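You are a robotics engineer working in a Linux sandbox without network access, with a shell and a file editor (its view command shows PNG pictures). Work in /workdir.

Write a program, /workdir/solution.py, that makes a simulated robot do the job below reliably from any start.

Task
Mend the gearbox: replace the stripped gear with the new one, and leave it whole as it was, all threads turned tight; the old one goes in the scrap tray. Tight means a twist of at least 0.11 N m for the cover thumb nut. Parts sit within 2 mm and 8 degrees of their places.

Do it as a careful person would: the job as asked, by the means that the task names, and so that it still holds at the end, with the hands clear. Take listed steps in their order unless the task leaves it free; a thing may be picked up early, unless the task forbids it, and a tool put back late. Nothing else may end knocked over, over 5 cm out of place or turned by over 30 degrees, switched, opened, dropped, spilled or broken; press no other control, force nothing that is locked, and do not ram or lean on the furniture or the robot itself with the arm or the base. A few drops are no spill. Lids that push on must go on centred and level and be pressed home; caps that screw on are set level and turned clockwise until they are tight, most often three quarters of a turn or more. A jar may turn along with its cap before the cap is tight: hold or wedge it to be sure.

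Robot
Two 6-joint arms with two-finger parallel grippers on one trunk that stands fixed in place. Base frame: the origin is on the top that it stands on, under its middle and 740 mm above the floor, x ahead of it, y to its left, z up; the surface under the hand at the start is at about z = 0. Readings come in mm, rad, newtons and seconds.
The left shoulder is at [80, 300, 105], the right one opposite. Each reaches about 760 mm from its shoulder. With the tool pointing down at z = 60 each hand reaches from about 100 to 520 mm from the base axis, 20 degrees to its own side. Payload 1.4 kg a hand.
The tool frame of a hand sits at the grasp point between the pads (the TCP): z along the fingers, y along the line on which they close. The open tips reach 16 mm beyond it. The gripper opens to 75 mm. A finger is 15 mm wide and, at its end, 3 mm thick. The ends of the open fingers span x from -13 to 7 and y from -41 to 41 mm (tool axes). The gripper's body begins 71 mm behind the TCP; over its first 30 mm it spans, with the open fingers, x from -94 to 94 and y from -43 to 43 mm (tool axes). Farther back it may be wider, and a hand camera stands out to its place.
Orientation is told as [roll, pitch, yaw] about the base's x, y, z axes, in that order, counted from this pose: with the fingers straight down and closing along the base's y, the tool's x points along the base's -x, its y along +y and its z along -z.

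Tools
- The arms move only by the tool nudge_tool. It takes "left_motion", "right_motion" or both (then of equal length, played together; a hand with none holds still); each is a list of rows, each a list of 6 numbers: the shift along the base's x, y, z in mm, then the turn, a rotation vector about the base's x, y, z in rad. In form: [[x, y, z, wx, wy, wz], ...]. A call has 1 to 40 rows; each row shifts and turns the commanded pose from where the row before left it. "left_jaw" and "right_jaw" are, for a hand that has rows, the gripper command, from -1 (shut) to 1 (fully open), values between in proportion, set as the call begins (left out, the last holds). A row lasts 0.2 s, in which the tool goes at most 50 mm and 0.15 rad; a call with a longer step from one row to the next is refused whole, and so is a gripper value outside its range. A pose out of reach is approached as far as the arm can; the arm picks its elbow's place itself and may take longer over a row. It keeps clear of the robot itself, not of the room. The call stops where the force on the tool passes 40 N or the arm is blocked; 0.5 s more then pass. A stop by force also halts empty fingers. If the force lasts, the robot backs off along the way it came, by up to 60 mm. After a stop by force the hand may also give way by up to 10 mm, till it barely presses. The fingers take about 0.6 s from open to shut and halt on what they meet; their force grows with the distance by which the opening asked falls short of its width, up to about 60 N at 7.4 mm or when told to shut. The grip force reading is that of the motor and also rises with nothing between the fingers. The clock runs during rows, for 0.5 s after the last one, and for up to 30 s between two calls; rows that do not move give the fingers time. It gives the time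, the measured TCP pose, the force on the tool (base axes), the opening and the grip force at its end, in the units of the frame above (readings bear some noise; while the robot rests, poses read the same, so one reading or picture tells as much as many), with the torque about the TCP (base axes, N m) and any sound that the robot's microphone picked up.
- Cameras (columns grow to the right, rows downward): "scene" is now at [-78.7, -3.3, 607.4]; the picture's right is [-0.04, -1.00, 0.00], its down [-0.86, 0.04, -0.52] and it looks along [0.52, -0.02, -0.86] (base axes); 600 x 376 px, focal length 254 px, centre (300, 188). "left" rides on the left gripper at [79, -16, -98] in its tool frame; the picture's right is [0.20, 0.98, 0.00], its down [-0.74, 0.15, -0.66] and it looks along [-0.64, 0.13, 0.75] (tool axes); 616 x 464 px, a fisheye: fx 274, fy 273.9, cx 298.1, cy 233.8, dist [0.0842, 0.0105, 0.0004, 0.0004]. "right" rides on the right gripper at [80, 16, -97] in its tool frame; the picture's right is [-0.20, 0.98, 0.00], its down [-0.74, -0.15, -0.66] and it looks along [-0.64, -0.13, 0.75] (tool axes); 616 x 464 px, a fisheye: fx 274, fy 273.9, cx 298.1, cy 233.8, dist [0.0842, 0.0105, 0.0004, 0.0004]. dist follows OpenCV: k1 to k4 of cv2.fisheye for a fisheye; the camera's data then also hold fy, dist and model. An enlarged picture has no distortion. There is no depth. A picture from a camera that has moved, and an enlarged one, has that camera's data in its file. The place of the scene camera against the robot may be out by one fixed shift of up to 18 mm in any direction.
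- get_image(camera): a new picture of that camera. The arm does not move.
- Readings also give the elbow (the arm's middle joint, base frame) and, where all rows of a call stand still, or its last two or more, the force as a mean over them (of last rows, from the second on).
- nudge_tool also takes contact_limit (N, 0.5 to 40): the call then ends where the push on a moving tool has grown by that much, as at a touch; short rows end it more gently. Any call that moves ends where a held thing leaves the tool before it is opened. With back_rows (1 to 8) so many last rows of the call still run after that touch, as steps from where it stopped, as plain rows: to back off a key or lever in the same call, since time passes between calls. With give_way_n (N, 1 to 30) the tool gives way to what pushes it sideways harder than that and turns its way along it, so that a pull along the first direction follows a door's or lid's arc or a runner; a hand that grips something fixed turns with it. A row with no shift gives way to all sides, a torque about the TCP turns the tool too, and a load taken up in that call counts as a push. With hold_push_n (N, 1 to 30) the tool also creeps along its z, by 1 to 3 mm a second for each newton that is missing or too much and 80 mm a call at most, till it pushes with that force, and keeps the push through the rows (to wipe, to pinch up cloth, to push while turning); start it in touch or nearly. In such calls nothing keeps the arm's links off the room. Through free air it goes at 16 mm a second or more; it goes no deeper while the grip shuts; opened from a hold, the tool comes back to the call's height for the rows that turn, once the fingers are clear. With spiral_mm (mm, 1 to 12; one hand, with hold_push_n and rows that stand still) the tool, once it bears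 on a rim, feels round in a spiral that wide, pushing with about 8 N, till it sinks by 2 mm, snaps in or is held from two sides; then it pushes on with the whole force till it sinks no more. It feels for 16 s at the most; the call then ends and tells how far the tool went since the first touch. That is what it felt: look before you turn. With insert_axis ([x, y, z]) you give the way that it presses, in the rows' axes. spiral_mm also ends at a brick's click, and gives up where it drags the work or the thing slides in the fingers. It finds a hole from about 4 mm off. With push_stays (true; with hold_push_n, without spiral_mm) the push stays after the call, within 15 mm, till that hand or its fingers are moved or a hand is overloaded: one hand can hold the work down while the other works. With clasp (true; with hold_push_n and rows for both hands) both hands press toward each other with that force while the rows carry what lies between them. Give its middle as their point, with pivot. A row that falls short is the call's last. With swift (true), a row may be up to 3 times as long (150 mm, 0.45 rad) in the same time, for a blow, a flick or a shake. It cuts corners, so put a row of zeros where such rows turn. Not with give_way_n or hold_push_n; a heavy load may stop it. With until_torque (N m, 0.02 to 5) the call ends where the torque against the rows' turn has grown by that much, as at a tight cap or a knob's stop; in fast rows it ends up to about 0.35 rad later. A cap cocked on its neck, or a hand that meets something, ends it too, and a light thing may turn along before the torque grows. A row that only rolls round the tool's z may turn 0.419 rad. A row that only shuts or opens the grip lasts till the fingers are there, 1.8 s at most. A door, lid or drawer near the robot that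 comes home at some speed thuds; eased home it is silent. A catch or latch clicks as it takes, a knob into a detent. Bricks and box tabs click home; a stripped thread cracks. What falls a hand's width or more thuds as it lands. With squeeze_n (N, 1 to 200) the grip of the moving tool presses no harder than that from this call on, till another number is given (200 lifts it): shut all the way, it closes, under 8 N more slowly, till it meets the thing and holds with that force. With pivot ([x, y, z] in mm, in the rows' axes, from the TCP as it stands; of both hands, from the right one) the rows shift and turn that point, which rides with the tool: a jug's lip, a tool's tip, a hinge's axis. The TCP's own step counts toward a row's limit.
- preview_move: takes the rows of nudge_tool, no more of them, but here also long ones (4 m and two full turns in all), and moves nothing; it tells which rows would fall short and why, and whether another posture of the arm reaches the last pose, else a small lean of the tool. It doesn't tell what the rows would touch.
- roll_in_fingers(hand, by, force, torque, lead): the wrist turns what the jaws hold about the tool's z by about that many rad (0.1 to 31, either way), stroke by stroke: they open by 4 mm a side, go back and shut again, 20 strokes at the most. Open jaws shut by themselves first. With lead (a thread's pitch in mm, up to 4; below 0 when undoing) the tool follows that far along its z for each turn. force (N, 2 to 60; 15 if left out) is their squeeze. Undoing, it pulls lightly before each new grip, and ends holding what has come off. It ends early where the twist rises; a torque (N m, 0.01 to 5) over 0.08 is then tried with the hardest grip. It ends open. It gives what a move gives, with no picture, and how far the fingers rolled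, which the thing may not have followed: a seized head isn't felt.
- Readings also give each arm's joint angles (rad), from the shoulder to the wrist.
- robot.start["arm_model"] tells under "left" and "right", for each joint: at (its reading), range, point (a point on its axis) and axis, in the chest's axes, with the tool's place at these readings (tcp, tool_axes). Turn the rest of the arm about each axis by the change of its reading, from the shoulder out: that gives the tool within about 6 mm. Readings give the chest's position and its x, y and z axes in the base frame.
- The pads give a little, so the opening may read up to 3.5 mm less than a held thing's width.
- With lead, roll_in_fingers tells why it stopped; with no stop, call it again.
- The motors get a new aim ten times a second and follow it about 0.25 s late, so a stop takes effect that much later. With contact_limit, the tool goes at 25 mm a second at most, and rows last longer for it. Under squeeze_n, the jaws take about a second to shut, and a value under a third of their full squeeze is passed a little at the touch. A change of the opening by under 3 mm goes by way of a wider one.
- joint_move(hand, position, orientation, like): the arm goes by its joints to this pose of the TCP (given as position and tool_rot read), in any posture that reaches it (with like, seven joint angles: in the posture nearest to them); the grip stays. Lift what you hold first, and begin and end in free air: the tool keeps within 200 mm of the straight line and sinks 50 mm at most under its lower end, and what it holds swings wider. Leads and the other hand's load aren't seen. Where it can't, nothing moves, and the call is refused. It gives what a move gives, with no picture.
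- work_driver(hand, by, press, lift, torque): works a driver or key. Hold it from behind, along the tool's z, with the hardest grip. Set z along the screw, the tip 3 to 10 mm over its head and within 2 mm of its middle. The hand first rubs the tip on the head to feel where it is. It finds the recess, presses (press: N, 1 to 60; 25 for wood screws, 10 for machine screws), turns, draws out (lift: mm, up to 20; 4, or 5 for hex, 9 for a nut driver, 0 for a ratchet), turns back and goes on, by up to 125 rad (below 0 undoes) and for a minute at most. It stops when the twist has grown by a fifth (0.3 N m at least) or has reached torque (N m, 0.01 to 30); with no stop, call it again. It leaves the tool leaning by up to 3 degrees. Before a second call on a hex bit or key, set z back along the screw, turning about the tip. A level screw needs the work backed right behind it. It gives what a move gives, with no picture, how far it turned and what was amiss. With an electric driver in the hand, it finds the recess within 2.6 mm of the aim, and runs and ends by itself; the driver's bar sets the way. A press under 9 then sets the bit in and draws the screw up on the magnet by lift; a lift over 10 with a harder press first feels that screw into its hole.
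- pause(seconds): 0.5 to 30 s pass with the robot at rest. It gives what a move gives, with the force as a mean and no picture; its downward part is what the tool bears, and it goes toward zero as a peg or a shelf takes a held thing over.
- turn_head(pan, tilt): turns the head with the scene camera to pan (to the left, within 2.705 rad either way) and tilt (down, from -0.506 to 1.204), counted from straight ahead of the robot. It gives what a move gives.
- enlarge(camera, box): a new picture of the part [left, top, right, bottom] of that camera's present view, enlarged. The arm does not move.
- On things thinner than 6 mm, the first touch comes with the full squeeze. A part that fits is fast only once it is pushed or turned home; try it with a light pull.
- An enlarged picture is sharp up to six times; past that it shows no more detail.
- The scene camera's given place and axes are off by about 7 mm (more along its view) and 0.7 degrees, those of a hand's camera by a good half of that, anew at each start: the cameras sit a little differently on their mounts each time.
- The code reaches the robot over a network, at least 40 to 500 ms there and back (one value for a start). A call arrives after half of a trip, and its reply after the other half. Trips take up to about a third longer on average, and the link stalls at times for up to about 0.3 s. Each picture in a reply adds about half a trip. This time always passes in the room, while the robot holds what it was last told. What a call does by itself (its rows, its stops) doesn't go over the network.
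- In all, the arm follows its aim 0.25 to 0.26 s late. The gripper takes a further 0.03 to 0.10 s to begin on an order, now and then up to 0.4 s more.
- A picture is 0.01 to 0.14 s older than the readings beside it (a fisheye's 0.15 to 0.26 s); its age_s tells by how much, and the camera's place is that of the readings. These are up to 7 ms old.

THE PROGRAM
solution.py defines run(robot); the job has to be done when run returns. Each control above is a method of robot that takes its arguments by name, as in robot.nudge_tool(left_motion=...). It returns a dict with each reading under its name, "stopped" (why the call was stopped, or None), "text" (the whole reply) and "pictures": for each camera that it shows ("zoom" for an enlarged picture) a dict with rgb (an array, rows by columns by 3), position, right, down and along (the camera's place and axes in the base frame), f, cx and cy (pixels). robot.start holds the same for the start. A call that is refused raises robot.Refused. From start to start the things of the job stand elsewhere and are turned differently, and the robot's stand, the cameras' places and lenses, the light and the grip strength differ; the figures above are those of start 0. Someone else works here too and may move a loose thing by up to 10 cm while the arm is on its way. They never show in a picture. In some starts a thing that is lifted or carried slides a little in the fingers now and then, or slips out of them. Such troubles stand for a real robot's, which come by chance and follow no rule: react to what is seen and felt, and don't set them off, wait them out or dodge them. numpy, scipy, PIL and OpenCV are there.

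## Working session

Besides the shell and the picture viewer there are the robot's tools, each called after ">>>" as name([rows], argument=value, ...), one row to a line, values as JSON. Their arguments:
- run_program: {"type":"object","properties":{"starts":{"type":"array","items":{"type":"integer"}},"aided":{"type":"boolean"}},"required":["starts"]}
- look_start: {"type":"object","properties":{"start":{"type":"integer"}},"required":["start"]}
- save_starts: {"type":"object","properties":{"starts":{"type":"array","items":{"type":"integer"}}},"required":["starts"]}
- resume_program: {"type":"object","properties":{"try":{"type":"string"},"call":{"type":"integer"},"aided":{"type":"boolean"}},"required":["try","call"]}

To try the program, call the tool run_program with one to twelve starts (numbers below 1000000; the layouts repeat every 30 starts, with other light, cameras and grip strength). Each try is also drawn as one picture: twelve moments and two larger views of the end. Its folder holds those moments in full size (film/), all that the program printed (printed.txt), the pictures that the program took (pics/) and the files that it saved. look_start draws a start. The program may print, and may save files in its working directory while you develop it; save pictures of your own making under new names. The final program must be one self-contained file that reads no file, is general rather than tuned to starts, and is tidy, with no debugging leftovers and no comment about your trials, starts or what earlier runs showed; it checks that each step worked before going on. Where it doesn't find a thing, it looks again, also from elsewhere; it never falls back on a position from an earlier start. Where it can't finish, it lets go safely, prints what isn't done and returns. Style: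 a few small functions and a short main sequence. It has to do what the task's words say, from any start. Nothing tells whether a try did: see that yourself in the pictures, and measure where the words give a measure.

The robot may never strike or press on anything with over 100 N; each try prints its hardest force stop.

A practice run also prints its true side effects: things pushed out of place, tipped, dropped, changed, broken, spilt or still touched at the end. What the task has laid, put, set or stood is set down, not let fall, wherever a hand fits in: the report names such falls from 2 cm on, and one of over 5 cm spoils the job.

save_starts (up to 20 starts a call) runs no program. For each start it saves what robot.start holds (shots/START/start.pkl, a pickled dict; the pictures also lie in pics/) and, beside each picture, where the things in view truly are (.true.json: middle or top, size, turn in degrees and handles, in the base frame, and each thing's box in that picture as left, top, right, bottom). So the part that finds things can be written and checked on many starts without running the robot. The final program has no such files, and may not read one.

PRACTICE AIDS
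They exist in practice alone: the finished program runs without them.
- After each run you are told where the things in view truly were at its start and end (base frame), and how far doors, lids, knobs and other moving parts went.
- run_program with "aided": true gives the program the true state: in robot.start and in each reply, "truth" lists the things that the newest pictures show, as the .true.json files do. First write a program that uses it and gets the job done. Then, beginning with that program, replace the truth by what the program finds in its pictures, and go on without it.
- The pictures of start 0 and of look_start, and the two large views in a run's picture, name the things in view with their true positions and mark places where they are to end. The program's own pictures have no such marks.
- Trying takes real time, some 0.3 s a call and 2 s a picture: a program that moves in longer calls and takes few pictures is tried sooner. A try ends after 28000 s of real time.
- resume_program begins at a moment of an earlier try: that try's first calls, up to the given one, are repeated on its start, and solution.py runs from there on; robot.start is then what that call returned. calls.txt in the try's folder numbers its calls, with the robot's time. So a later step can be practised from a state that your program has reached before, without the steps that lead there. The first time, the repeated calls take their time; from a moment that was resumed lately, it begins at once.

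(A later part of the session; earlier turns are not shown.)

```bash
cd /workdir && ls && wc -l src/* tools/* exp.py && cat build.sh && cat src/10_geometry.py src/20_vision.py
```

```text
build.sh
exp.py
pics
runs
shots
solution.py
src
start0
tools
view
    72 src/10_geometry.py
   225 src/20_vision.py
   128 src/30_models.py
   221 src/40_arm.py
   121 src/50_sight.py
   328 src/60_bench.py
   124 src/70_steps.py
    31 tools/ba.py
    31 tools/ba0.py
    50 tools/dev.py
    69 tools/devrun.py
    20 tools/e1.py
    24 tools/e2.py
    33 tools/exp_full.py
    79 tools/exp_old.py
    41 tools/f1.py
    55 tools/f2.py
    24 tools/f3.py
    19 tools/f4.py
    32 tools/f5.py
    44 tools/kin.py
    43 tools/lib0.py
     5 tools/m.py
    31 tools/m1.py
    34 tools/m2.py
    21 tools/m3.py
    28 tools/m4.py
    10 tools/m5.py
    14 tools/m6.py
    26 tools/m7.py
    24 tools/m8.py
    11 tools/m9.py
    15 tools/mont.py
    12 tools/survey.py
     9 tools/t.py
    12 tools/t2.py
    25 exp.py
  2091 total
#!/bin/bash
# usage: build.sh [checkpoint.pkl]
cat src/[1-7]*.py tools/devrun.py > solution.py
if [ -n "$1" ]; then echo "BLOB='$(base64 -w0 $1)'" >> solution.py; else echo "BLOB=None" >> solution.py; fi
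cat exp.py >> solution.py
python3 -c "import ast;ast.parse(open('solution.py').read())"
python3 -m pyflakes solution.py 2>/dev/null | head
from dataclasses import dataclass
from functools import cached_property
from itertools import islice, product

import cv2
import numpy as np
from scipy.ndimage import binary_opening, distance_transform_edt, grey_dilation
from scipy.optimize import least_squares
from scipy.spatial.transform import Rotation

# ---------------------------------------------------------------- poses (4 x 4, mm and rad)

X, Y, Z = np.eye(3)
DOWN = np.diag([-1.0, 1.0, -1.0])
LEVER = 100.0                                   # mm that weigh as much as one rad


def pose(position=(0, 0, 0), axes=np.eye(3)):
    T = np.eye(4)
    T[:3, :3], T[:3, 3] = axes, position
    return T


def turn(vector):
    return cv2.Rodrigues(np.array(vector, float))[0]


def twist(six):
    return pose(six[:3], turn(six[3:]))


def inverse(T):
    return pose(-T[:3, :3].T @ T[:3, 3], T[:3, :3].T)


def carry(T, points):
    return np.asarray(points, float) @ T[:3, :3].T + T[:3, 3]


def step_between(A, B):
    """Shift and rotation vector, in the outer frame, that take pose A to pose B."""
    return np.r_[B[:3, 3] - A[:3, 3], Rotation.from_matrix(B[:3, :3] @ A[:3, :3].T).as_rotvec()]


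def stepped(T, six):
    return pose(T[:3, 3] + six[:3], turn(six[3:]) @ T[:3, :3])


def shifted(T, shift):
    return pose(T[:3, 3] + shift, T[:3, :3])


def unit(v):
    v = np.asarray(v, float)
    return v / np.maximum(np.linalg.norm(v, axis=-1, keepdims=True), 1e-9)


def length(v):
    return np.linalg.norm(v, axis=-1)


def yaw_of(T):
    return np.arctan2(-T[0, 1], T[1, 1])


def tilt_of(T):
    return np.arccos(np.clip(T[2, 2], -1, 1))


def wrapped(angle, period=2 * np.pi):
    return (angle + period / 2) % period - period / 2


# ---------------------------------------------------------------- pictures and edge fitting

# Mixes of red, green and blue that rise from the inside of an outline to its outside.
DARK, BRIGHT = np.full(3, 1 / 3), np.full(3, -1 / 3)
NOT_GREEN, BRASS, BLUE = np.array([-1.0, 1, 0]), np.array([-0.7, 0, 0.7]), np.array([1.0, 0, -1])


class Picture:
    """A camera's picture; `read` is the camera's pose as the robot reads it."""

    cast = np.zeros(2)                          # the light's tint, as logs of green over red and over blue

    def __init__(self, data):
        self.rgb = np.asarray(data["rgb"], np.float32)
        axes = Rotation.from_matrix(np.column_stack([data["right"], data["down"], data["along"]]))
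        self.read = pose(data["position"], axes.as_matrix())
        self.focal = np.array([data["f"], data.get("fy", data["f"])])
        self.centre = np.array([data["cx"], data["cy"]]) - 0.5
        self.dist = data["dist"] if data.get("model") == "fisheye" else None
        self.size = np.array(self.rgb.shape[1::-1])

    def bent(self, angle):
        return angle * np.polyval([*self.dist[::-1], 1], angle ** 2)

    def pixel(self, q):
        """Pixels of points given in the camera's frame."""
        q = np.asarray(q, float)
        if self.dist is None:
            return q[..., :2] / np.maximum(q[..., 2:], 1e-3) * self.focal + self.centre
        angle = np.arctan2(length(q[..., :2]), q[..., 2])
        return unit(q[..., :2]) * self.bent(angle)[..., None] * self.focal + self.centre

    def ray(self, pixel):
        """Unit rays, in the camera's frame, through pixels."""
        flat = (np.asarray(pixel, float) - self.centre) / self.focal
        angle = np.arctan(length(flat))
        if self.dist is not None:
            angles = np.linspace(0, 1.8, 400)
            angle = np.interp(length(flat), self.bent(angles), angles)
        return np.concatenate([unit(flat) * np.sin(angle)[..., None], np.cos(angle)[..., None]], -1)

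    def holds(self, pixel, margin=2):
        return np.all((pixel >= margin) & (pixel < self.size - 1 - margin), -1)

    @cached_property
    def tint(self):
        smooth = np.log(cv2.GaussianBlur(self.rgb, (0, 0), 0.8) + 6)
        return smooth[..., 1:2] - smooth[..., ::2]

    def coloured(self, colour):
        """The mask of one colour: mat (the green bench), other, brass, red or glare."""
        over_red, over_blue = (self.tint - self.cast).transpose(2, 0, 1)
        mat = (over_red > 0.12) & (np.abs(over_blue - 0.1) < 0.2)
        return {"mat": mat, "other": ~mat, "brass": (over_blue > 0.5) & (over_red > -0.9),
                "red": (over_red < -0.5) & (over_blue < 0.3), "glare": self.rgb[..., :2].min(2) > 240}[colour]

    def covered_by(self, T, *bodies, grown=0):
        """The mask of convex bodies, given by their points in the frame T."""
        mask = np.zeros(self.rgb.shape[:2], np.uint8)
        for points in bodies:
            pixels = self.pixel(carry(T, points)).clip(-5000, 5000).astype(np.int32)
            cv2.fillConvexPoly(mask, cv2.convexHull(pixels), 1)
        return cv2.distanceTransform(1 - mask, cv2.DIST_L2, 3) <= grown

    def sample(self, pixel, image=None):
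        """Interpolated values at pixels."""
        image = self.rgb if image is None else np.asarray(image, np.float32)
        flat = np.asarray(pixel, np.float32).reshape(-1, 2)
        grid = np.resize(flat, (len(flat) // 1024 + 1, 1024, 2))
        values = cv2.remap(image, grid, None, cv2.INTER_LINEAR, borderMode=cv2.BORDER_REPLICATE)
        return values.reshape(-1, *image.shape[2:])[:len(flat)].reshape(*np.shape(pixel)[:-1], *image.shape[2:])


def edges(points, tangents, outward, mix):
    """Edge samples as rows: point, tangent, outward direction, colour mix."""
    return np.hstack(np.broadcast_arrays(points, tangents, outward, mix)).astype(float)


def line(a, b, outward, mix, spacing=2.5):
    a, b = np.asarray(a, float), np.asarray(b, float)
    count = max(2, int(length(b - a) / spacing))
    share = (np.arange(count)[:, None] + 0.5) / count
    return edges(a + share * (b - a), unit(b - a), outward, mix)


def circle(centre, radius, mix, count=24):
    angle = np.arange(count) * 2 * np.pi / count
    radial = np.column_stack([np.cos(angle), np.sin(angle), 0 * angle])
    return edges(np.add(centre, radius * radial), np.cross(Z, radial), radial, mix)


def rectangle(half_x, half_y, z, mix, spacing=2.5):
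    sides = []
    for s in (-1, 1):
        sides.append(line((s * half_x, 1.5 - half_y, z), (s * half_x, half_y - 1.5, z), s * X, mix, spacing))
        sides.append(line((1.5 - half_x, s * half_y, z), (half_x - 1.5, s * half_y, z), s * Y, mix, spacing))
    return np.vstack(sides)


def box_contour(half_x, half_y, low, high, eye, mix):
    """The upper and upright edges that bound a box as seen from `eye`."""
    top = rectangle(half_x, half_y, high, mix)
    parts = [top[np.sum((eye - top[:, :3]) * top[:, 6:9], 1) < 0]]
    for sx in (-1, 1):
        for sy in (-1, 1):
            if (sx * eye[0] > half_x) != (sy * eye[1] > half_y):
                x, y = sx * half_x, sy * half_y
                parts.append(line((x, y, low + 1), (x, y, high - 1), unit((sx, sy, 0)), mix))
    return np.vstack(parts)


def flanks(centre, radius, low, high, eye, mix, spacing=1.5):
    """The two lines that bound an upright cylinder as seen from `eye`."""
    side = unit(np.cross(Z, np.r_[eye[:2] - centre[:2], 0] + 1e-6))
    feet = [np.r_[centre[:2], 0] + s * radius * side for s in (-1, 1)]
    return np.vstack([line(f + low * Z, f + high * Z, s * side, mix, spacing) for f, s in zip(feet, (-1, 1))])


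def behind_box(points, eye, low, high):
    """Which points an axis-aligned box hides from `eye`."""
    way = eye - points + 1e-9
    near, far = np.sort([(low - points) / way, (high - points) / way], 0)
    enter, leave = np.maximum(near.max(1), 0), np.minimum(far.min(1), 1)
    return (leave - enter) * length(way) > 0.6


def find_edges(picture, T, rows, reach):
    """Search across each edge sample. Returns pixels, normals, offsets to the best edge, strengths."""
    at = picture.pixel(carry(T, rows[:, :3]))
    along = unit(picture.pixel(carry(T, rows[:, :3] + 0.1 * rows[:, 3:6])) - at)
    out = picture.pixel(carry(T, rows[:, :3] + 0.1 * rows[:, 6:9])) - at
    normal = along[:, ::-1] * (1, -1)
    normal *= np.where(np.sum(normal * out, 1) < 0, -1, 1)[:, None]
    steps = np.arange(-reach - 1, reach + 1.1, 0.5)
    grid = at[:, None] + steps[:, None] * normal[:, None]
    colour = sum(picture.sample(grid + k * along[:, None]) for k in (-1, 0, 1)) / 3
    profile = np.einsum("nsc,nc->ns", colour, rows[:, 9:])
    rise = profile[:, 4:] - profile[:, :-4]
    offsets = steps[2:-2]
    peak = (rise[:, 1:-1] >= rise[:, :-2]) & (rise[:, 1:-1] > rise[:, 2:])
    merit = np.where(peak, np.sqrt(np.maximum(rise[:, 1:-1], 0)) * np.exp(-0.5 * (offsets[1:-1] / reach) ** 2), 0)
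    index, best = np.arange(len(rows)), merit.argmax(1) + 1
    before, here, after = (rise[index, best + k] for k in (-1, 0, 1))
    fine = np.clip(0.25 * (before - after) / np.minimum(before - 2 * here + after, -1e-6), -0.25, 0.25)
    return at, normal, offsets[best] + fine, np.where(merit.max(1) > 0, here, 0)


def fit_outline(picture, T, outline, spread, reaches=(6, 4, 2.5, 2, 1.5), hidden=None):
    """Refine the pose T of a thing in the camera's frame, so that its outline lies on the picture's edges.

    `outline(eye)` gives the edge samples; `spread` is how far T may be off, in the thing's own axes;
    `hidden` masks pixels that show something else. Returns the pose and the share of matched samples.
    """
    spread, total, share = np.asarray(spread, float), np.zeros(6), 0.0
    for reach in reaches:
        rows = outline(inverse(T)[:3, 3])
        at = picture.pixel(carry(T, rows[:, :3]))
        seen = picture.holds(at, 3)
        if hidden is not None:
            seen &= picture.sample(at, hidden) == 0
        rows = rows[seen]
        if len(rows) < 8:
            return T, 0.0
        at, normal, offset, strength = find_edges(picture, T, rows, reach)
        slopes = np.column_stack([np.sum((picture.pixel(carry(T @ twist(1e-4 * e), rows[:, :3])) - at) * normal, 1)
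                                  for e in np.eye(6)]) / 1e-4 * spread
        trust, change = np.clip((strength - 4) / 12, 0, 1), np.zeros(6)
        for width in (reach, 0.5 * reach, 0.35 * reach, 0.35 * reach):
            weight = trust / (1 + ((offset - slopes @ change) / width) ** 2) ** 2 / (0.5 * reach) ** 2
            change = np.linalg.solve(slopes.T * weight @ slopes + np.eye(6), slopes.T * weight @ offset - total)
        total += change
        T = T @ twist(change * spread)
        share = np.mean(trust * (np.abs(offset - slopes @ change) < 1.0))
    return T, share


def fit_hull(picture, camera, mask, T, points, spread, hidden):
    """Refine the pose T of a thing, so that its `points` reach as far as its `mask` in every direction.

    Returns the pose and the misfit: the mean miss in mm, with a share for straying from T.
    """
    contours = cv2.findContours(mask.astype(np.uint8), cv2.RETR_EXTERNAL, cv2.CHAIN_APPROX_SIMPLE)[0]
    if not contours:
        return T, np.inf
    compass, view = circle((0, 0, 0), 1, DARK, 36)[:, :2], inverse(camera)
    extent = (np.vstack(contours)[:, 0] @ compass.T).max(0) + 0.5
    spread, total, hidden = np.asarray(spread, float), np.zeros(6), hidden.astype(np.float32)
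    per_pixel = length(T[:3, 3] - camera[:3, 3]) / picture.focal[0]
    for width in (4, 2, 1, 0.6, 0.4, 0.3, 0.3):
        pixels = picture.pixel(carry(view @ T, points))
        outermost = (pixels @ compass.T).argmax(0)
        at = pixels[outermost]
        seen = picture.holds(at) & (picture.sample(at, hidden) == 0)
        if seen.sum() < 15:
            return T, np.inf
        miss = (extent - np.sum(at * compass, 1)) * per_pixel
        moved = [picture.pixel(carry(view @ stepped(T, 1e-4 * e), points[outermost])) for e in np.eye(6)]
        slopes = np.sum((np.array(moved) - at) * compass, 2).T / 1e-4 * spread * per_pixel
        weight = seen / (1 + (miss / width) ** 2) / width ** 2
        change = np.linalg.solve(slopes.T * weight @ slopes + np.eye(6), slopes.T * weight @ miss - total)
        total += change
        T = stepped(T, change * spread)
    return T, np.abs(miss - slopes @ change)[seen].mean() + 0.02 * total @ total


def find_mark(picture, T, mark, reach):
    """Find a round mark on a thing whose pose in the camera's frame is about T.

    Returns how far the mark lies from its place, in the thing's axes, and its likeness from 0 to 1.
    """
    centre, radius, band, sense = mark
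    step = band / 12
    count = int((reach + radius + band) / step)
    offsets = step * np.dstack(np.meshgrid(*[np.arange(-count, count + 1)] * 2, [0]))
    image = np.log(picture.sample(picture.pixel(carry(T, centre + offsets))).mean(2) + 20)
    rim = count - int((radius + band) / step)
    beyond = length(offsets[rim:-rim, rim:-rim]) - radius
    support = (np.abs(beyond) < band) / np.sum(np.abs(beyond) < band)
    pattern = sense * np.tanh(beyond / 0.2)
    pattern -= np.sum(pattern * support)
    variance = cv2.filter2D(image ** 2, -1, support) - cv2.filter2D(image, -1, support) ** 2
    likeness = cv2.filter2D(image, -1, pattern * support) / np.sqrt((variance + 0.003) * np.sum(pattern ** 2 * support))
    best = np.unravel_index(np.where(length(offsets) < reach, likeness, -1).argmax(), image.shape)
    return offsets[best], likeness[best]
```

```bash
cd /workdir && cat src/30_models.py src/40_arm.py
```

```text
# ---------------------------------------------------------------- shapes
# The gearbox's frame: origin on the bench under the cover's middle, y along the row of gears, z up.

STUDS = np.array([[0, -42.0, 0], [0, 42.0, 0]])
OUTPUT_PIN = np.array([0, -20.0, 0])
COVER_HALF, COVER_TOP, DECK = (19.0, 49.0), 80.5, 47.0
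NUT_RADIUS, NUT_HEIGHT = 8.0, 14.0
PAD = np.array([1.0, 0, 16.5])                  # the middle of the fingertips in the tool's frame


def finger_outline(gap):
    """Both fingers' contours in the tool's frame, seen with the jaws wide apart."""
    def finger(s):
        def at(x, thickness, z):
            return x, s * (gap / 2 + thickness), z
        return np.vstack([line(at(6.5, 0.5, 16), at(6.5, 2, 16), Z, DARK, 0.4),
                          line(at(6.5, 2.4, 14.5), at(6.5, 6.85, -9), s * Y, DARK, 1.5),
                          line(at(6.5, 7.8, -12.5), at(6.5, 15.2, -30), s * Y, DARK, 1.5),
                          line(at(4, 0, 16.8), at(-3.5, 0, 16.7), Z, DARK, 1.5),
                          line(at(-6.1, 0, 15), at(-20.7, 0, -2), -X, DARK, 1.5)])
    return np.vstack([finger(-1), finger(1)])


def finger_mask(picture, tool, gap):
    """The pixels that the fingers and the gripper's body may cover; `tool` is given in the camera's frame."""
    lower = [(7.5, -1, 17.5), (7.5, 3, 17.5), (-5.5, -1, 17.5), (-5.5, 3, 17.5), (7.5, 8, -11), (7.5, -1, -11), (-30, -1, -11)]
    upper = lower[4:] + [(7.5, 30, -58), (7.5, -1, -58), (-68, -1, -58)]
    fingers = [(np.array(part) + (0, gap / 2, 0)) * (1, s, 1) for s in (-1, 1) for part in (lower, upper)]
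    return picture.covered_by(tool, *fingers, [(x, y, z) for x in (-90, 9) for y in (-70, 0, 70) for z in (-56, -75)])


def hand_points(gap):
    """Points on the fingers and on the underside of the gripper's body and camera."""
    fingers = [(x, side * (gap / 2 + thickness), PAD[2] - rise)
               for rise in (0, 6, 12, 20, 28, 40, 55, 70) for x in np.linspace(-4.5 - 0.88 * rise, 7, 2 + rise // 7)
               for thickness in (0, 2.2 + 0.195 * rise + 0.23 * max(rise - 27, 0)) for side in (-1, 1)]
    body = [(x, y, -71) for x in np.linspace(-94, 94, 24) for y in np.linspace(-43, 43, 11)]
    return np.array(fingers + body + [(110, y, -85) for y in (-10, 15, 40)])


def rings(*sizes):
    """Points on level circles, each given by its radius and height."""
    return np.vstack([circle(height * Z, radius, DARK, 48)[:, :3] for radius, height in sizes])


def corners(half_x, half_y, low, high):
    return np.array([(x, y, z) for x in (-half_x, half_x) for y in (-half_y, half_y) for z in (low, high)], float)


def gearbox_outline(eye, covered=True):
    """The edges of the gearbox that can be seen from `eye`."""
    top = COVER_TOP if covered else DECK
    parts = [rectangle(34.85, 74.8, 4.9, NOT_GREEN), rectangle(18.05, 64.05, 26.8, DARK), rectangle(*COVER_HALF, 38.3, BLUE)]
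    if covered:
        parts += [box_contour(*COVER_HALF, 39, top, eye, DARK), circle(OUTPUT_PIN + COVER_TOP * Z, 9, BRIGHT)]
    else:
        parts += [rectangle(16.75, 46.8, 48, -BLUE)] + [flanks(stud, 2, 50, 82, eye, BRIGHT) for stud in STUDS]
    for sx in (-1, 1):
        for sy in (-1, 1):
            parts += [circle((27 * sx, 68 * sy, 8), 1.37, DARK, 8), circle((10 * sx, 58 * sy, 30), 1.03, DARK, 8),
                      circle((10 * sx, 58 * sy, 30), 2.39, BRIGHT, 8)]
    rows = np.vstack(parts)
    blocks = [((-19, -49, 5), (19, 49, top - 0.1)), ((-17.5, -63.5, 5), (17.5, 63.5, 26.5))]
    if covered:
        blocks += [(stud + (-8, -8, COVER_TOP), stud + (8, 8, COVER_TOP + NUT_HEIGHT)) for stud in STUDS]
    hidden = np.any([behind_box(rows[:, :3], eye, np.array(low), np.array(high)) for low, high in blocks], 0)
    return rows[~hidden]



def gearbox_blocks(covered):
    """Half width, half length and height of the blocks that hold the gearbox."""
    upper = [(*COVER_HALF, COVER_TOP), (8, 50, 95)] if covered else [(*COVER_HALF, 49), (13, 34, 70), (4, 45, 87)]
    return [(35, 75, 8), (18, 64, 30)] + upper


@dataclass(eq=False)
class Part:
    """A part that comes off. Its frame stands on the middle of its underside, with z along its hole."""

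    name: str
    seat: np.ndarray            # where it belongs
    entry: float                # the height at which it meets its pin or stud
    colour: str
    hull: np.ndarray            # points that span what shows in that colour
    rests: tuple                # the tilts, in degrees, at which it can lie on the bench
    neck: float                 # the height of the fingertips on it when it stands upright
    ledge: float                # the height of what is under the fingertips then
    width: float                # the gap between the fingers then
    waist: tuple = None         # height and width of the grip on it when it does not stand upright
    mark: tuple = None          # a round mark on top: centre, radius, band, 1 if dark inside and -1 if bright
    fitted: bool = True
    place: np.ndarray = None    # its pose on the bench, if known
    held: np.ndarray = None     # its pose in the tool's frame
    gap: float = 0.0

    @property
    def body(self):
        return np.vstack([self.hull, self.hull * (1, 1, 0)])

    @property
    def radius(self):
        return length(self.hull[:, :2]).max()

    @property
    def round(self):
        return self.waist is not None


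def thumb_nut(stud):
    return Part("thumb nut", stud + COVER_TOP * Z, 86, "brass", rings((7.6, 0), (8.1, 0.6), (8.1, 13.4), (7.6, 14)),
                (0, 90), 4.5, 0, 14.7, waist=(7, 14.7))


def middle_gear(name, colour, fitted):
    return Part(name, np.array([0, -1.3, 55]), 70, colour, rings((13.45, 0), (13.45, 4), (7.05, 14)),
                (0, 124, 180), 5.5, 4, 10.4, waist=(2, 24), fitted=fitted)


def output_gear():
    return Part("output gear", OUTPUT_PIN + 59 * Z, 74.3, "other", rings((13.45, 6), (6.5, 14), (4, 27.3)),
                (0, 118), 7.5, 6, 12.4, waist=(3, 24), mark=(27.3 * Z, 1.33, 1.3, 1))


def gear_cover():
    return Part("cover", DECK * Z, 86, "other", corners(*COVER_HALF, 33.5, 33.5),
                (0,), 17, 0, 37.6, mark=(OUTPUT_PIN + 33.5 * Z, 9, 3, -1))

# ---------------------------------------------------------------- the arm

JOINTS = [0, 1, 3, 4, 5, 6]
STICK = np.radians([0.25, 0.5, 0.42, 0.35, 0.33, 0.38])     # about how far each joint trails its command
WEIGHT = np.r_[1, 1, 1, LEVER, LEVER, LEVER]
WIDE_VIEW = [150, 20, 450, 290]
ALONG = np.pi / 2                               # the hand's yaw at the gearbox: jaws across it


class Trouble(Exception):
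    """A step could not be done."""


class Slip(Trouble):
    """A part has left the fingers."""


class Arm:
    """One arm, moved by true poses of its tool in the gearbox's frame.

    The readings are off by centimetres and degrees, so the arm learns its joints' offsets and the
    gearbox's place from pictures of the gearbox, and its camera's place from its own fingertips.
    """

    def __init__(self, robot, hand):
        self.robot, self.hand = robot, hand
        model, chest = robot.start["arm_model"][hand], np.array(robot.start["chest position"])
        self.zero = np.array(model["at"])[JOINTS]
        self.limits = np.array(model["range"])[JOINTS]
        self.points = np.array(model["point"])[JOINTS] + chest
        self.axes = unit(np.array(model["axis"])[JOINTS])
        self.home = pose(model["tcp"] + chest, Rotation.from_matrix(np.array(model["tool_axes"]).T).as_matrix())
        self.q, self.goal, self.lead, self.stick = self.zero, self.zero, np.zeros(6), STICK
        self.doubt = np.diag([1.0, 0.1]) * STICK[:, None, None] ** 2
        self.load = None                        # the part in the fingers
        self.take(robot.start)
        self.lens = Picture(robot.start["pictures"][hand])
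        self.camera, self.camera_fit = inverse(self.read) @ self.lens.read, 0.0
        self.bench, self.offsets, self.rest, self.sightings = np.eye(4), np.zeros(6), np.zeros(6), []
        self.first_bench = self.bench

    def chain(self, q):
        """The tool's pose in the base frame at joint angles q, and its Jacobian."""
        T, axes, points = np.eye(4), [], []
        for axis, point, angle in zip(self.axes, self.points, q - self.zero):
            axes.append(T[:3, :3] @ axis)
            points.append(carry(T, point))
            R = turn(axis * angle)
            T = T @ pose(point - R @ point, R)
        T = T @ self.home
        return T, np.hstack([np.cross(axes, T[:3, 3] - points), axes]).T

    def angles(self, T, q):
        """The joint angles near q that put the tool at T (base frame), and how far they miss it."""
        before = np.inf
        for _ in range(40):
            here, jacobian = self.chain(q)
            miss, jacobian = step_between(here, T) * WEIGHT, jacobian * WEIGHT[:, None]
            if length(miss) < 0.005 or abs(before - length(miss)) < 0.02 * length(miss):
                break
            before = length(miss)
            change = np.linalg.solve(jacobian.T @ jacobian + 10 * np.eye(6), jacobian.T @ miss)
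            q = q + change * min(1, 0.4 / np.abs(change).max())
        return q, length(miss)

    def take(self, reply):
        self.reply = reply
        reading = {key: reply[f"{self.hand}_{key}"] for key in ("position", "tool_rot", "joint angles")}
        self.read = pose(reading["position"], Rotation.from_euler("xyz", reading["tool_rot"]).as_matrix() @ DOWN)
        self.q = self.angles(self.read, np.array(reading["joint angles"])[JOINTS])[0]
        self.gap = reply[f"{self.hand}_finger_gap"]
        self.force = np.array(reply.get(f"{self.hand}_mean force", reply[f"{self.hand}_force"]))
        self.torque = np.array(reply[f"{self.hand}_torque"])

    @property
    def tool(self):
        return inverse(self.bench) @ self.chain(self.q + self.offsets + self.rest)[0]

    @property
    def eye(self):
        return self.tool @ self.camera

    def aim(self, T):
        """The joint readings at which the tool truly is at T."""
        slip = self.offsets + self.rest
        q = self.angles(self.bench @ T, self.q + slip)[0] - slip
        return np.clip(wrapped(q - self.limits.mean(1)) + self.limits.mean(1), *(self.limits + (0.03, -0.03)).T)

    def margin(self, *poses):
        """How far (rad) the arm stays from its joints' ends and from its own foot; below zero is out of reach."""
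        slip, margins = self.offsets + self.rest, []
        for T in poses:
            way = (self.bench @ T)[:2, 3] - self.points[0, :2]
            heading = np.arctan2(way[1], way[0])
            q, miss = self.angles(self.bench @ T, np.r_[heading, self.zero[1:]])
            q = wrapped(q - slip - self.limits.mean(1)) + self.limits.mean(1)
            margins += [*(q - self.limits[:, 0]), *(self.limits[:, 1] - q), (length(way) - 120) / 300, 1 - 2 * miss]
        return min(margins)

    def sighted(self, tool):
        """Learn from a picture that the tool is at this pose now."""
        self.sightings = [s for s in self.sightings if length(s[0] - self.q) > 0.12][-24:] + [(self.q, tool)]

        def misfit(x):
            bench = self.first_bench @ twist(x[:6])
            misses = [step_between(bench @ T, self.chain(q + x[6:])[0]) / np.repeat([1.0, 0.004], 3) for q, T in self.sightings]
            return np.concatenate(misses + [x / np.r_[25, 25, 4, 0.02, 0.02, 0.1, np.full(6, 0.035)]])

        start = np.r_[np.zeros(6), self.offsets]
        x = least_squares(misfit, start, x_scale=np.r_[WEIGHT[::-1], np.ones(6)], method="lm", max_nfev=40).x
        self.bench, self.offsets = self.first_bench @ twist(x[:6]), x[6:]
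        self.rest = self.angles(self.bench @ tool, self.q + self.offsets)[0] - self.q - self.offsets

    def command(self, way, leads, jaw=None, squeeze=None, pace=30.0, first=0, rest=1, free=True, **options):
        """Move through the joint readings in `way`, the command ahead of each by its lead."""
        start, poses, last = self.q, [self.chain(self.q + self.lead)[0]], self.q
        for q, lead in zip(way, leads):
            pieces = int(abs(q - last)[-1] / 1.5) + 1
            poses += [self.chain(last + (q - last) * (k + 1) / pieces + lead)[0] for k in range(pieces)]
            last = q
        rows = [np.zeros(6)] * first
        for A, B in zip(poses, poses[1:]):
            step = step_between(A, B)
            count = int(max(length(step[:3]) / pace, length(step[3:]) / (0.3 if options.get("swift") else 0.14))) + 1
            rows += [step / count] * count
        rows += [np.zeros(6)] * rest
        if jaw is not None:
            options[f"{self.hand}_jaw"] = float(np.clip(jaw / 37.5 - 1, -1, 1))
        if squeeze is not None:
            options["squeeze_n"] = float(squeeze)
        for row in range(0, len(rows), 40):
            self.take(self.robot.nudge_tool(**{f"{self.hand}_motion": np.array(rows[row:row + 40]).tolist()}, **options))
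            if self.reply["stopped"] or any("out of reach" in key for key in self.reply):
                self.goal, self.lead = self.q, np.zeros(6)
                self.doubt[:, 0, 0] += 4 * STICK ** 2
                break
        else:
            self.goal, self.lead = way[-1], way[-1] + leads[-1] - self.q
            if free:
                self.learn_friction(self.q - start, leads[-1])
        if self.load and self.gap < self.load.gap - 4:
            raise Slip(f"the {self.load.name} slipped out of the fingers")

    def learn_friction(self, moved, wanted):
        """In free air no joint trails its command by more than its friction, and a moving one by just that.

        A Kalman filter for each joint revises its lead and its friction by this.
        """
        self.doubt += np.diag([1.0, 0.02]) * (0.01 * STICK ** 2 + (0.012 * length(moved)) ** 2)[:, None, None]
        sliding = moved * np.sign(wanted) > 0.002
        sense = np.where(sliding, np.sign(wanted), np.sign(self.lead))
        slope = np.column_stack([np.ones(6), -sense]) * (sliding | (np.abs(self.lead) > self.stick))[:, None]
        share = np.einsum("jab,jb->ja", self.doubt, slope)
        gain = share / (np.sum(share * slope, 1) + 0.09 * STICK ** 2)[:, None]
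        lead, stick = (gain * (sense * self.stick - self.lead)[:, None]).T
        self.lead, self.stick = self.lead + lead, np.clip(self.stick + stick, 0.4 * STICK, 2 * STICK)
        self.doubt -= gain[:, :, None] * share[:, None, :]

    def move(self, *targets, **options):
        """Go through the targets along straight lines, each joint's command ahead by its friction."""
        start = np.where(np.abs(self.goal - self.q) < 0.01, self.goal, self.q)
        way = np.array([start] + [self.aim(T) for T in targets])
        leads = [np.clip(self.q + self.lead - start, -self.stick, self.stick)]
        for needed in np.diff(way, axis=0):
            leads.append(np.clip(leads[-1] + self.stick * needed / 0.001, -self.stick, self.stick))
        self.command(way, [leads[1], *leads[1:]], **options)

    def settle(self, target, within=0.5, tries=4):
        """Creep to the target by the readings; each joint that sticks is pressed a little harder."""
        stuck = False
        for _ in range(tries):
            if length(step_between(self.tool, target) * WEIGHT * (1, 1, 0.6, 0.5, 0.5, 0.3)) < within:
                return
            start, needed = self.q, self.aim(target) - self.q
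            sense = np.sign(needed) * (np.abs(needed) > 0.0006)
            ahead = np.clip(sense * self.lead + 0.25 * self.stick * stuck, 0.75 * self.stick, 2 * self.stick)
            self.command([self.q + needed], [sense * ahead], rest=0)
            stuck = np.abs(self.q - start) < 0.3 * np.abs(needed)

    def sink(self, target, step=2.0):
        """Go down in steps to the target. Tells whether something held the tool up before."""
        heights = [self.tool[2, 3]]
        for above in np.arange(heights[0] - target[2, 3] - step, -step, -step):
            self.move(shifted(target, above * Z), free=False, rest=0)
            heights.append(self.tool[2, 3])
            if len(heights) > 2 and heights[-3] - heights[-1] < 0.7 * step and heights[-1] - target[2, 3] - above > step:
                return True
        return False

    def jaws(self, opening, squeeze=None, rest=4):
        self.command([self.goal], [self.q + self.lead - self.goal], jaw=opening, squeeze=squeeze, rest=rest, free=False)

    def picture(self, box=None):
        """A picture from the hand's camera, enlarged to `box` if one is given."""
        if box is None:
            return Picture(self.robot.get_image(camera=self.hand)["pictures"][self.hand])
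        return Picture(self.robot.enlarge(camera=self.hand, box=[int(v) for v in box])["pictures"]["zoom"])

    def close_up(self, point, radius):
        """An enlarged picture that shows at least `radius` around a point."""
        seen = carry(inverse(self.eye), point)
        half = np.clip(1.2 * radius * self.lens.focal[0] / length(seen), 45, 150)
        middle = np.clip(self.lens.pixel(seen), half, self.lens.size - half)
        return self.picture([*(middle - half), *(middle + half)])

    def calibrate(self, picture):
        """Find the camera's place on the hand from the open fingers."""
        rows, reaches = finger_outline(self.gap), np.array([4, 3, 2, 1.2, 0.8, 0.6, 0.5]) * picture.focal[0] / 130
        fits = [fit_outline(picture, inverse(self.camera) @ pose((x, y, 0)), lambda eye: rows, [4] * 3 + [0.004] * 3, reaches)
                for x in (-5, 0, 5) for y in (-4, 4)]
        tool, share = max(fits, key=lambda fit: fit[1])
        if share > max(self.camera_fit, 0.6):
            self.camera, self.camera_fit = inverse(tool), share
        note('calib', round(share, 2), inverse(tool)[:3, 3]) #dbg


def grasp(point, yaw=ALONG, lean=0.0, along=PAD):
    """The tool's pose, fingers down but for the lean, that puts the tool's point `along` at `point`."""
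    axes = turn(yaw * Z) @ turn(-lean * Y) @ DOWN
    return pose(np.asarray(point, float) - axes @ along, axes)
```

```bash
cd /workdir && cat src/50_sight.py src/70_steps.py
```

```text
# ---------------------------------------------------------------- finding things


def blobs(mask, least):
    """Centres and areas of the patches of a mask."""
    count, _, stats, centres = cv2.connectedComponentsWithStats(mask.astype(np.uint8))
    return [(centres[i], stats[i, cv2.CC_STAT_AREA]) for i in range(1, count) if stats[i, cv2.CC_STAT_AREA] >= least]


def balance_white(picture):
    """Take the light's tint from the green mat."""
    tint = picture.tint[(picture.tint[..., 0] > 0.1) & (np.abs(picture.tint[..., 1] - 0.1) < 0.3)]
    if len(tint) > 1000:
        Picture.cast = np.median(tint, 0) - (0.26, 0.1)


def on_level(picture, camera, pixel, height):
    """Where the rays through pixels meet the level plane at this height."""
    rays = picture.ray(pixel) @ camera[:3, :3].T
    return camera[:3, 3] + rays * ((height - camera[2, 3]) / np.minimum(rays[..., 2:], -0.02))


def find_gearbox(picture, camera, hidden=None):
    """Find the closed gearbox by its two nuts. Returns its pose in the camera's frame and the fit's quality."""
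    best, spots = (None, 0.0), [on_level(picture, camera, centre, 90) for centre, _ in blobs(picture.coloured("brass"), 12)]
    for a in spots:
        for b in spots:
            span = b - a
            if not 60 < length(span) < 115 or span[1] < 0.7 * length(span):
                continue
            middle = camera[:3, 3] + ((a + b) / 2 - camera[:3, 3]) * 84 / length(span)
            between = picture.pixel(carry(inverse(camera), a + np.outer([0.5, 0.6, 0.7], span) - 8 * Z))
            if picture.sample(between).mean() > 120:
                continue
            for tilt in [(x, y, 0) for x in (-0.07, 0, 0.07) for y in (-0.07, 0, 0.07)]:
                T = inverse(camera) @ pose(middle, turn(Z * np.arctan2(-span[0], span[1])) @ turn(tilt)) @ pose(-91 * Z)
                fit = fit_outline(picture, T, gearbox_outline, [9, 9, 6, 0.08, 0.08, 0.05], (14, 10, 6, 4, 2.5, 2, 1.5), hidden)
                best = max(best, fit, key=lambda f: f[1])
    return best



def colour_of(part, picture):
    """The pixels that could show this part."""
    if part.colour == "brass":
        return picture.coloured("brass") | picture.coloured("glare")
    return picture.coloured("other") & ~picture.coloured("brass") & ~picture.coloured("red")


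def stances(part, point):
    """The poses in which a part could rest on the bench with its middle over this point."""
    for tilt in np.radians(part.rests):
        for yaw in [0] if part.round and abs(np.sin(tilt)) < 0.1 else np.arange(12) * np.pi / 6:
            axes = turn(yaw * Z) @ turn(tilt * Y)
            body = part.body @ axes.T
            yield pose(np.r_[point[:2] - (body.min(0) + body.max(0))[:2] / 2, -body[:, 2].min()], axes)


def match(part, picture, camera, guess, spread, hidden):
    """Fit a part that lies near `guess` to a picture. Returns its pose and the misfit."""
    colour = binary_opening(colour_of(part, picture) & ~hidden, np.ones((3, 3)))
    per_mm = picture.focal[0] / length(guess[:3, 3] - camera[:3, 3])
    for reach in (12, 8, 5):
        expected = picture.covered_by(inverse(camera) @ guess, part.hull)
        mask = colour & picture.covered_by(inverse(camera) @ guess, part.hull, grown=reach * per_mm)
        if min(mask.sum(), (expected & ~hidden).sum()) < 0.2 * expected.sum() + 1:
            return guess, np.inf
        height = carry(guess, part.hull.mean(0))[2]
        here, there = (on_level(picture, camera, np.argwhere(m).mean(0)[::-1], height) for m in (expected & ~hidden, mask))
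        guess = shifted(guess, there - here)
    T, misfit = fit_hull(picture, camera, mask, guess, part.hull, spread, hidden)
    if part.mark and tilt_of(T) < 0.3:
        shift, likeness = find_mark(picture, inverse(camera) @ T, part.mark, 5)
        return T @ pose(shift * (likeness > 0.7)), misfit / 2 + max(0.85 - likeness, 0)
    return T, misfit


class Chart:
    """What the hand's camera has seen of the bench, cell by cell."""

    CELL, HALF = 4.0, 100
    cells = CELL * np.stack(np.meshgrid(*[np.arange(-HALF, HALF)] * 2, [0], indexing="ij"), -1)[:, :, 0]

    def __init__(self):
        self.seen, self.free, self.red = np.zeros((3, *self.cells.shape[:2]), bool)

    def index(self, points):
        return tuple(np.clip(np.round(points[..., :2] / self.CELL) + self.HALF, 0, 2 * self.HALF - 1).astype(int).T)

    def enter(self, picture, camera, hidden, known):
        """Enter a picture; `known` masks parts that are kept track of elsewhere."""
        for layer, mask, height in [(self.seen, ~hidden, 0), (self.free, picture.coloured("mat") | known, 0),
                                    (self.red, picture.coloured("red"), 11)]:
            points = carry(inverse(camera), self.cells + height * Z)
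            pixels = picture.pixel(points)
            shown = picture.holds(pixels) & (picture.sample(pixels, hidden) == 0) & (length(points) < 460)
            layer[shown] = picture.sample(pixels, mask)[shown] > 0.5

    def heights(self, covered, parts):
        """How high things may stand: broad ones, such as the leaflet, are taken to rise toward their middle."""
        depth = self.CELL * distance_transform_edt(self.seen & ~self.free)
        heights = np.where(self.free, 0, np.clip(1.4 * depth, 28, 260))
        for half_x, half_y, height in gearbox_blocks(covered):
            heights[np.all(np.abs(self.cells[..., :2]) <= (half_x + 2, half_y + 2), -1)] = height
        for part in parts:
            body = carry(part.place, part.body)
            outline = cv2.convexHull(np.column_stack(self.index(body)[::-1]).astype(np.int32))
            cv2.fillConvexPoly(heights, outline, body[:, 2].max())
        return heights

    def clearance(self, heights, points):
        """How far the points stay above whatever stands under them."""
        under = heights[self.index(points)]
        return np.where(under > 0, points[:, 2] - under, np.inf).min()

    def tray(self):
        """The middle of the red tray, or None."""
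        depth = self.CELL * distance_transform_edt(self.red)
        middles = self.cells[depth > max(depth.max() - 5, 30)]
        return middles.mean(0) if len(middles) and np.ptp(middles, axis=0).max() < 60 else None


# ---------------------------------------------------------------- the steps of the job

STROKE = np.radians(200)


def over(part, height, yaw=ALONG, shift=(0, 0, 0)):
    """The tool's pose that holds the part over its seat, with its underside at this height."""
    return grasp(part.seat * (1, 1, 0) + height * Z + shift, yaw, along=part.held[:3, 3])


def grip_fitted(bench, part):
    """Take hold of a part that sits in the gearbox."""
    arm, T = bench.arm, grasp(part.seat + (part.neck + 0.7) * Z)
    bench.reach(shifted(T, (100 - carry(T, PAD)[2]) * Z), jaw=part.width + 13)
    bench.look()
    arm.move(shifted(T, 10 * Z), pace=10)
    if not bench.look():
        raise Trouble("the gearbox was lost from sight")
    arm.move(shifted(T, 2 * Z), T, pace=4)
    arm.settle(T, 0.8)
    bench.close_on(part, pose(part.seat), part.width)


def lift_off(bench, part):
    """Draw a gear or the cover straight up off its pin or studs."""
    grip_fitted(bench, part)
    arm, start = bench.arm, bench.arm.tool
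    arm.move(*[shifted(start, h * Z) for h in np.linspace(0, part.entry - part.seat[2] + 6, 5)[1:]], pace=4, free=False)
    if (arm.tool @ part.held)[2, 3] < part.entry:
        raise Trouble(f"the {part.name} does not come off")
    part.fitted = False


def stroke_ends(arm, nut):
    """The yaws between which the wrist turns a nut."""
    way = nut.seat - carry(inverse(arm.bench), arm.points[0])
    return np.arctan2(way[1], way[0]) + np.array([-0.5, 0.5]) * STROKE


def arc(point, start, end, rise=0.0, along=PAD):
    """Poses of the tool that turn it about the vertical through a point."""
    return [grasp(point + share * rise * Z, start + share * (end - start), along=along) for share in np.linspace(0, 1, 7)[1:]]


def unscrew(bench, nut):
    """Undo a nut stroke by stroke, until a light pull lifts it."""
    arm, point = bench.arm, nut.seat + 6.5 * Z
    start, end = stroke_ends(arm, nut)
    bench.reach(grasp(point + 16 * Z, end), jaw=27)
    for yaw in ((start + end) / 2, start):
        bench.look()
        arm.move(*arc(point + 16 * Z, yaw + STROKE / 2, yaw)[1::2], swift=True)
    for stroke in range(30):
        if stroke % 3 == 0:
            bench.look()
        arm.move(grasp(point, start)) if stroke == 0 else None
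        arm.settle(grasp(point, start), 1.0, 2)
        arm.move(*arc(point, start, end, 0.4), jaw=0, squeeze=20, first=5, swift=True, free=False)
        state(arm, 'turned') #dbg
        if abs(arm.gap - nut.width) > 2.5:
            raise Trouble("the fingers missed the thumb nut")
        before = arm.tool
        arm.move(shifted(before, 7 * Z), free=False, rest=0)
        if arm.tool[2, 3] - before[2, 3] > 3.5:
            held = inverse(before) @ pose(nut.seat + 4.5 * Z)
            nut.held, nut.gap, nut.fitted, arm.load = pose(PAD * (1, 0, 0) + held[2, 3] * Z, DOWN), arm.gap, False, nut
            return
        point = point + 0.3 * Z
        arm.move(grasp(point, end), *arc(point, end, start), jaw=27, first=2, swift=True)
    raise Trouble("the thumb nut does not come off")


def scrap(bench, gear):
    """Set the held gear down in the middle of the tray."""
    views = bench.sweep(None)
    for _ in range(30):
        middle = bench.chart.tray()
        if middle is None:
            next(views, None)
            continue
        heights = bench.heights()
        choices = [bench.release_at(gear, middle + 4 * Z, yaw) for yaw in np.radians([90, 45, 0, 135, -45])]
        choices = [T for T in choices if bench.arm.margin(T, shifted(T, 50 * Z)) > 0.05]
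        if not choices:
            break
        bench.reach(shifted(choices[0], 50 * Z))
        bench.survey()
        note('tray', middle, bench.chart.tray(), truth(bench, 'scrap tray')) #dbg
        if bench.chart.tray() is not None and length(bench.chart.tray() - middle) < 10:
            return bench.set_down(gear, shifted(choices[0], bench.chart.tray() - middle))
    raise Trouble("the scrap tray was not found within reach")


def line_up(bench, part, yaw=ALONG):
    """Bring the held part just over its pin or stud."""
    bench.reach(over(part, part.entry + 7, yaw))
    for height in (4.5, 2.5):
        bench.look()
        bench.gauge()
        bench.arm.move(over(part, part.entry + height, yaw))
        bench.arm.settle(over(part, part.entry + height, yaw), 0.4)


def seat(bench, part):
    """Lower a gear or the cover onto its seat; where it catches, look, centre it and rub it round."""
    arm = bench.arm
    line_up(bench, part)
    for radius in (0.5, 1.0, 1.5, 2.0, 2.7, 0):
        arm.sink(over(part, part.seat[2] - 8), 2.5)
        height = (arm.tool @ part.held)[2, 3]
        note('seat', part.name, (arm.tool @ part.held)[:3, 3] - part.seat, arm.force) #dbg
        if height < part.seat[2] + (1.5 if radius else 4):
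            part.fitted = True
            bench.let_go()
            arm.move(shifted(arm.tool, 10 * Z), shifted(arm.tool, (CRUISE - carry(arm.tool, PAD)[2]) * Z), pace=10)
            return
        bench.look()
        bench.gauge()
        angles = np.arange(13) * np.pi / 6
        arm.move(*[over(part, height - 3, ALONG + 0.1 * part.round * np.sin(a), radius * (turn(a * Z) @ X)) for a in angles],
                 over(part, height - 3), free=False)
    raise Trouble(f"the {part.name} does not go down")
```

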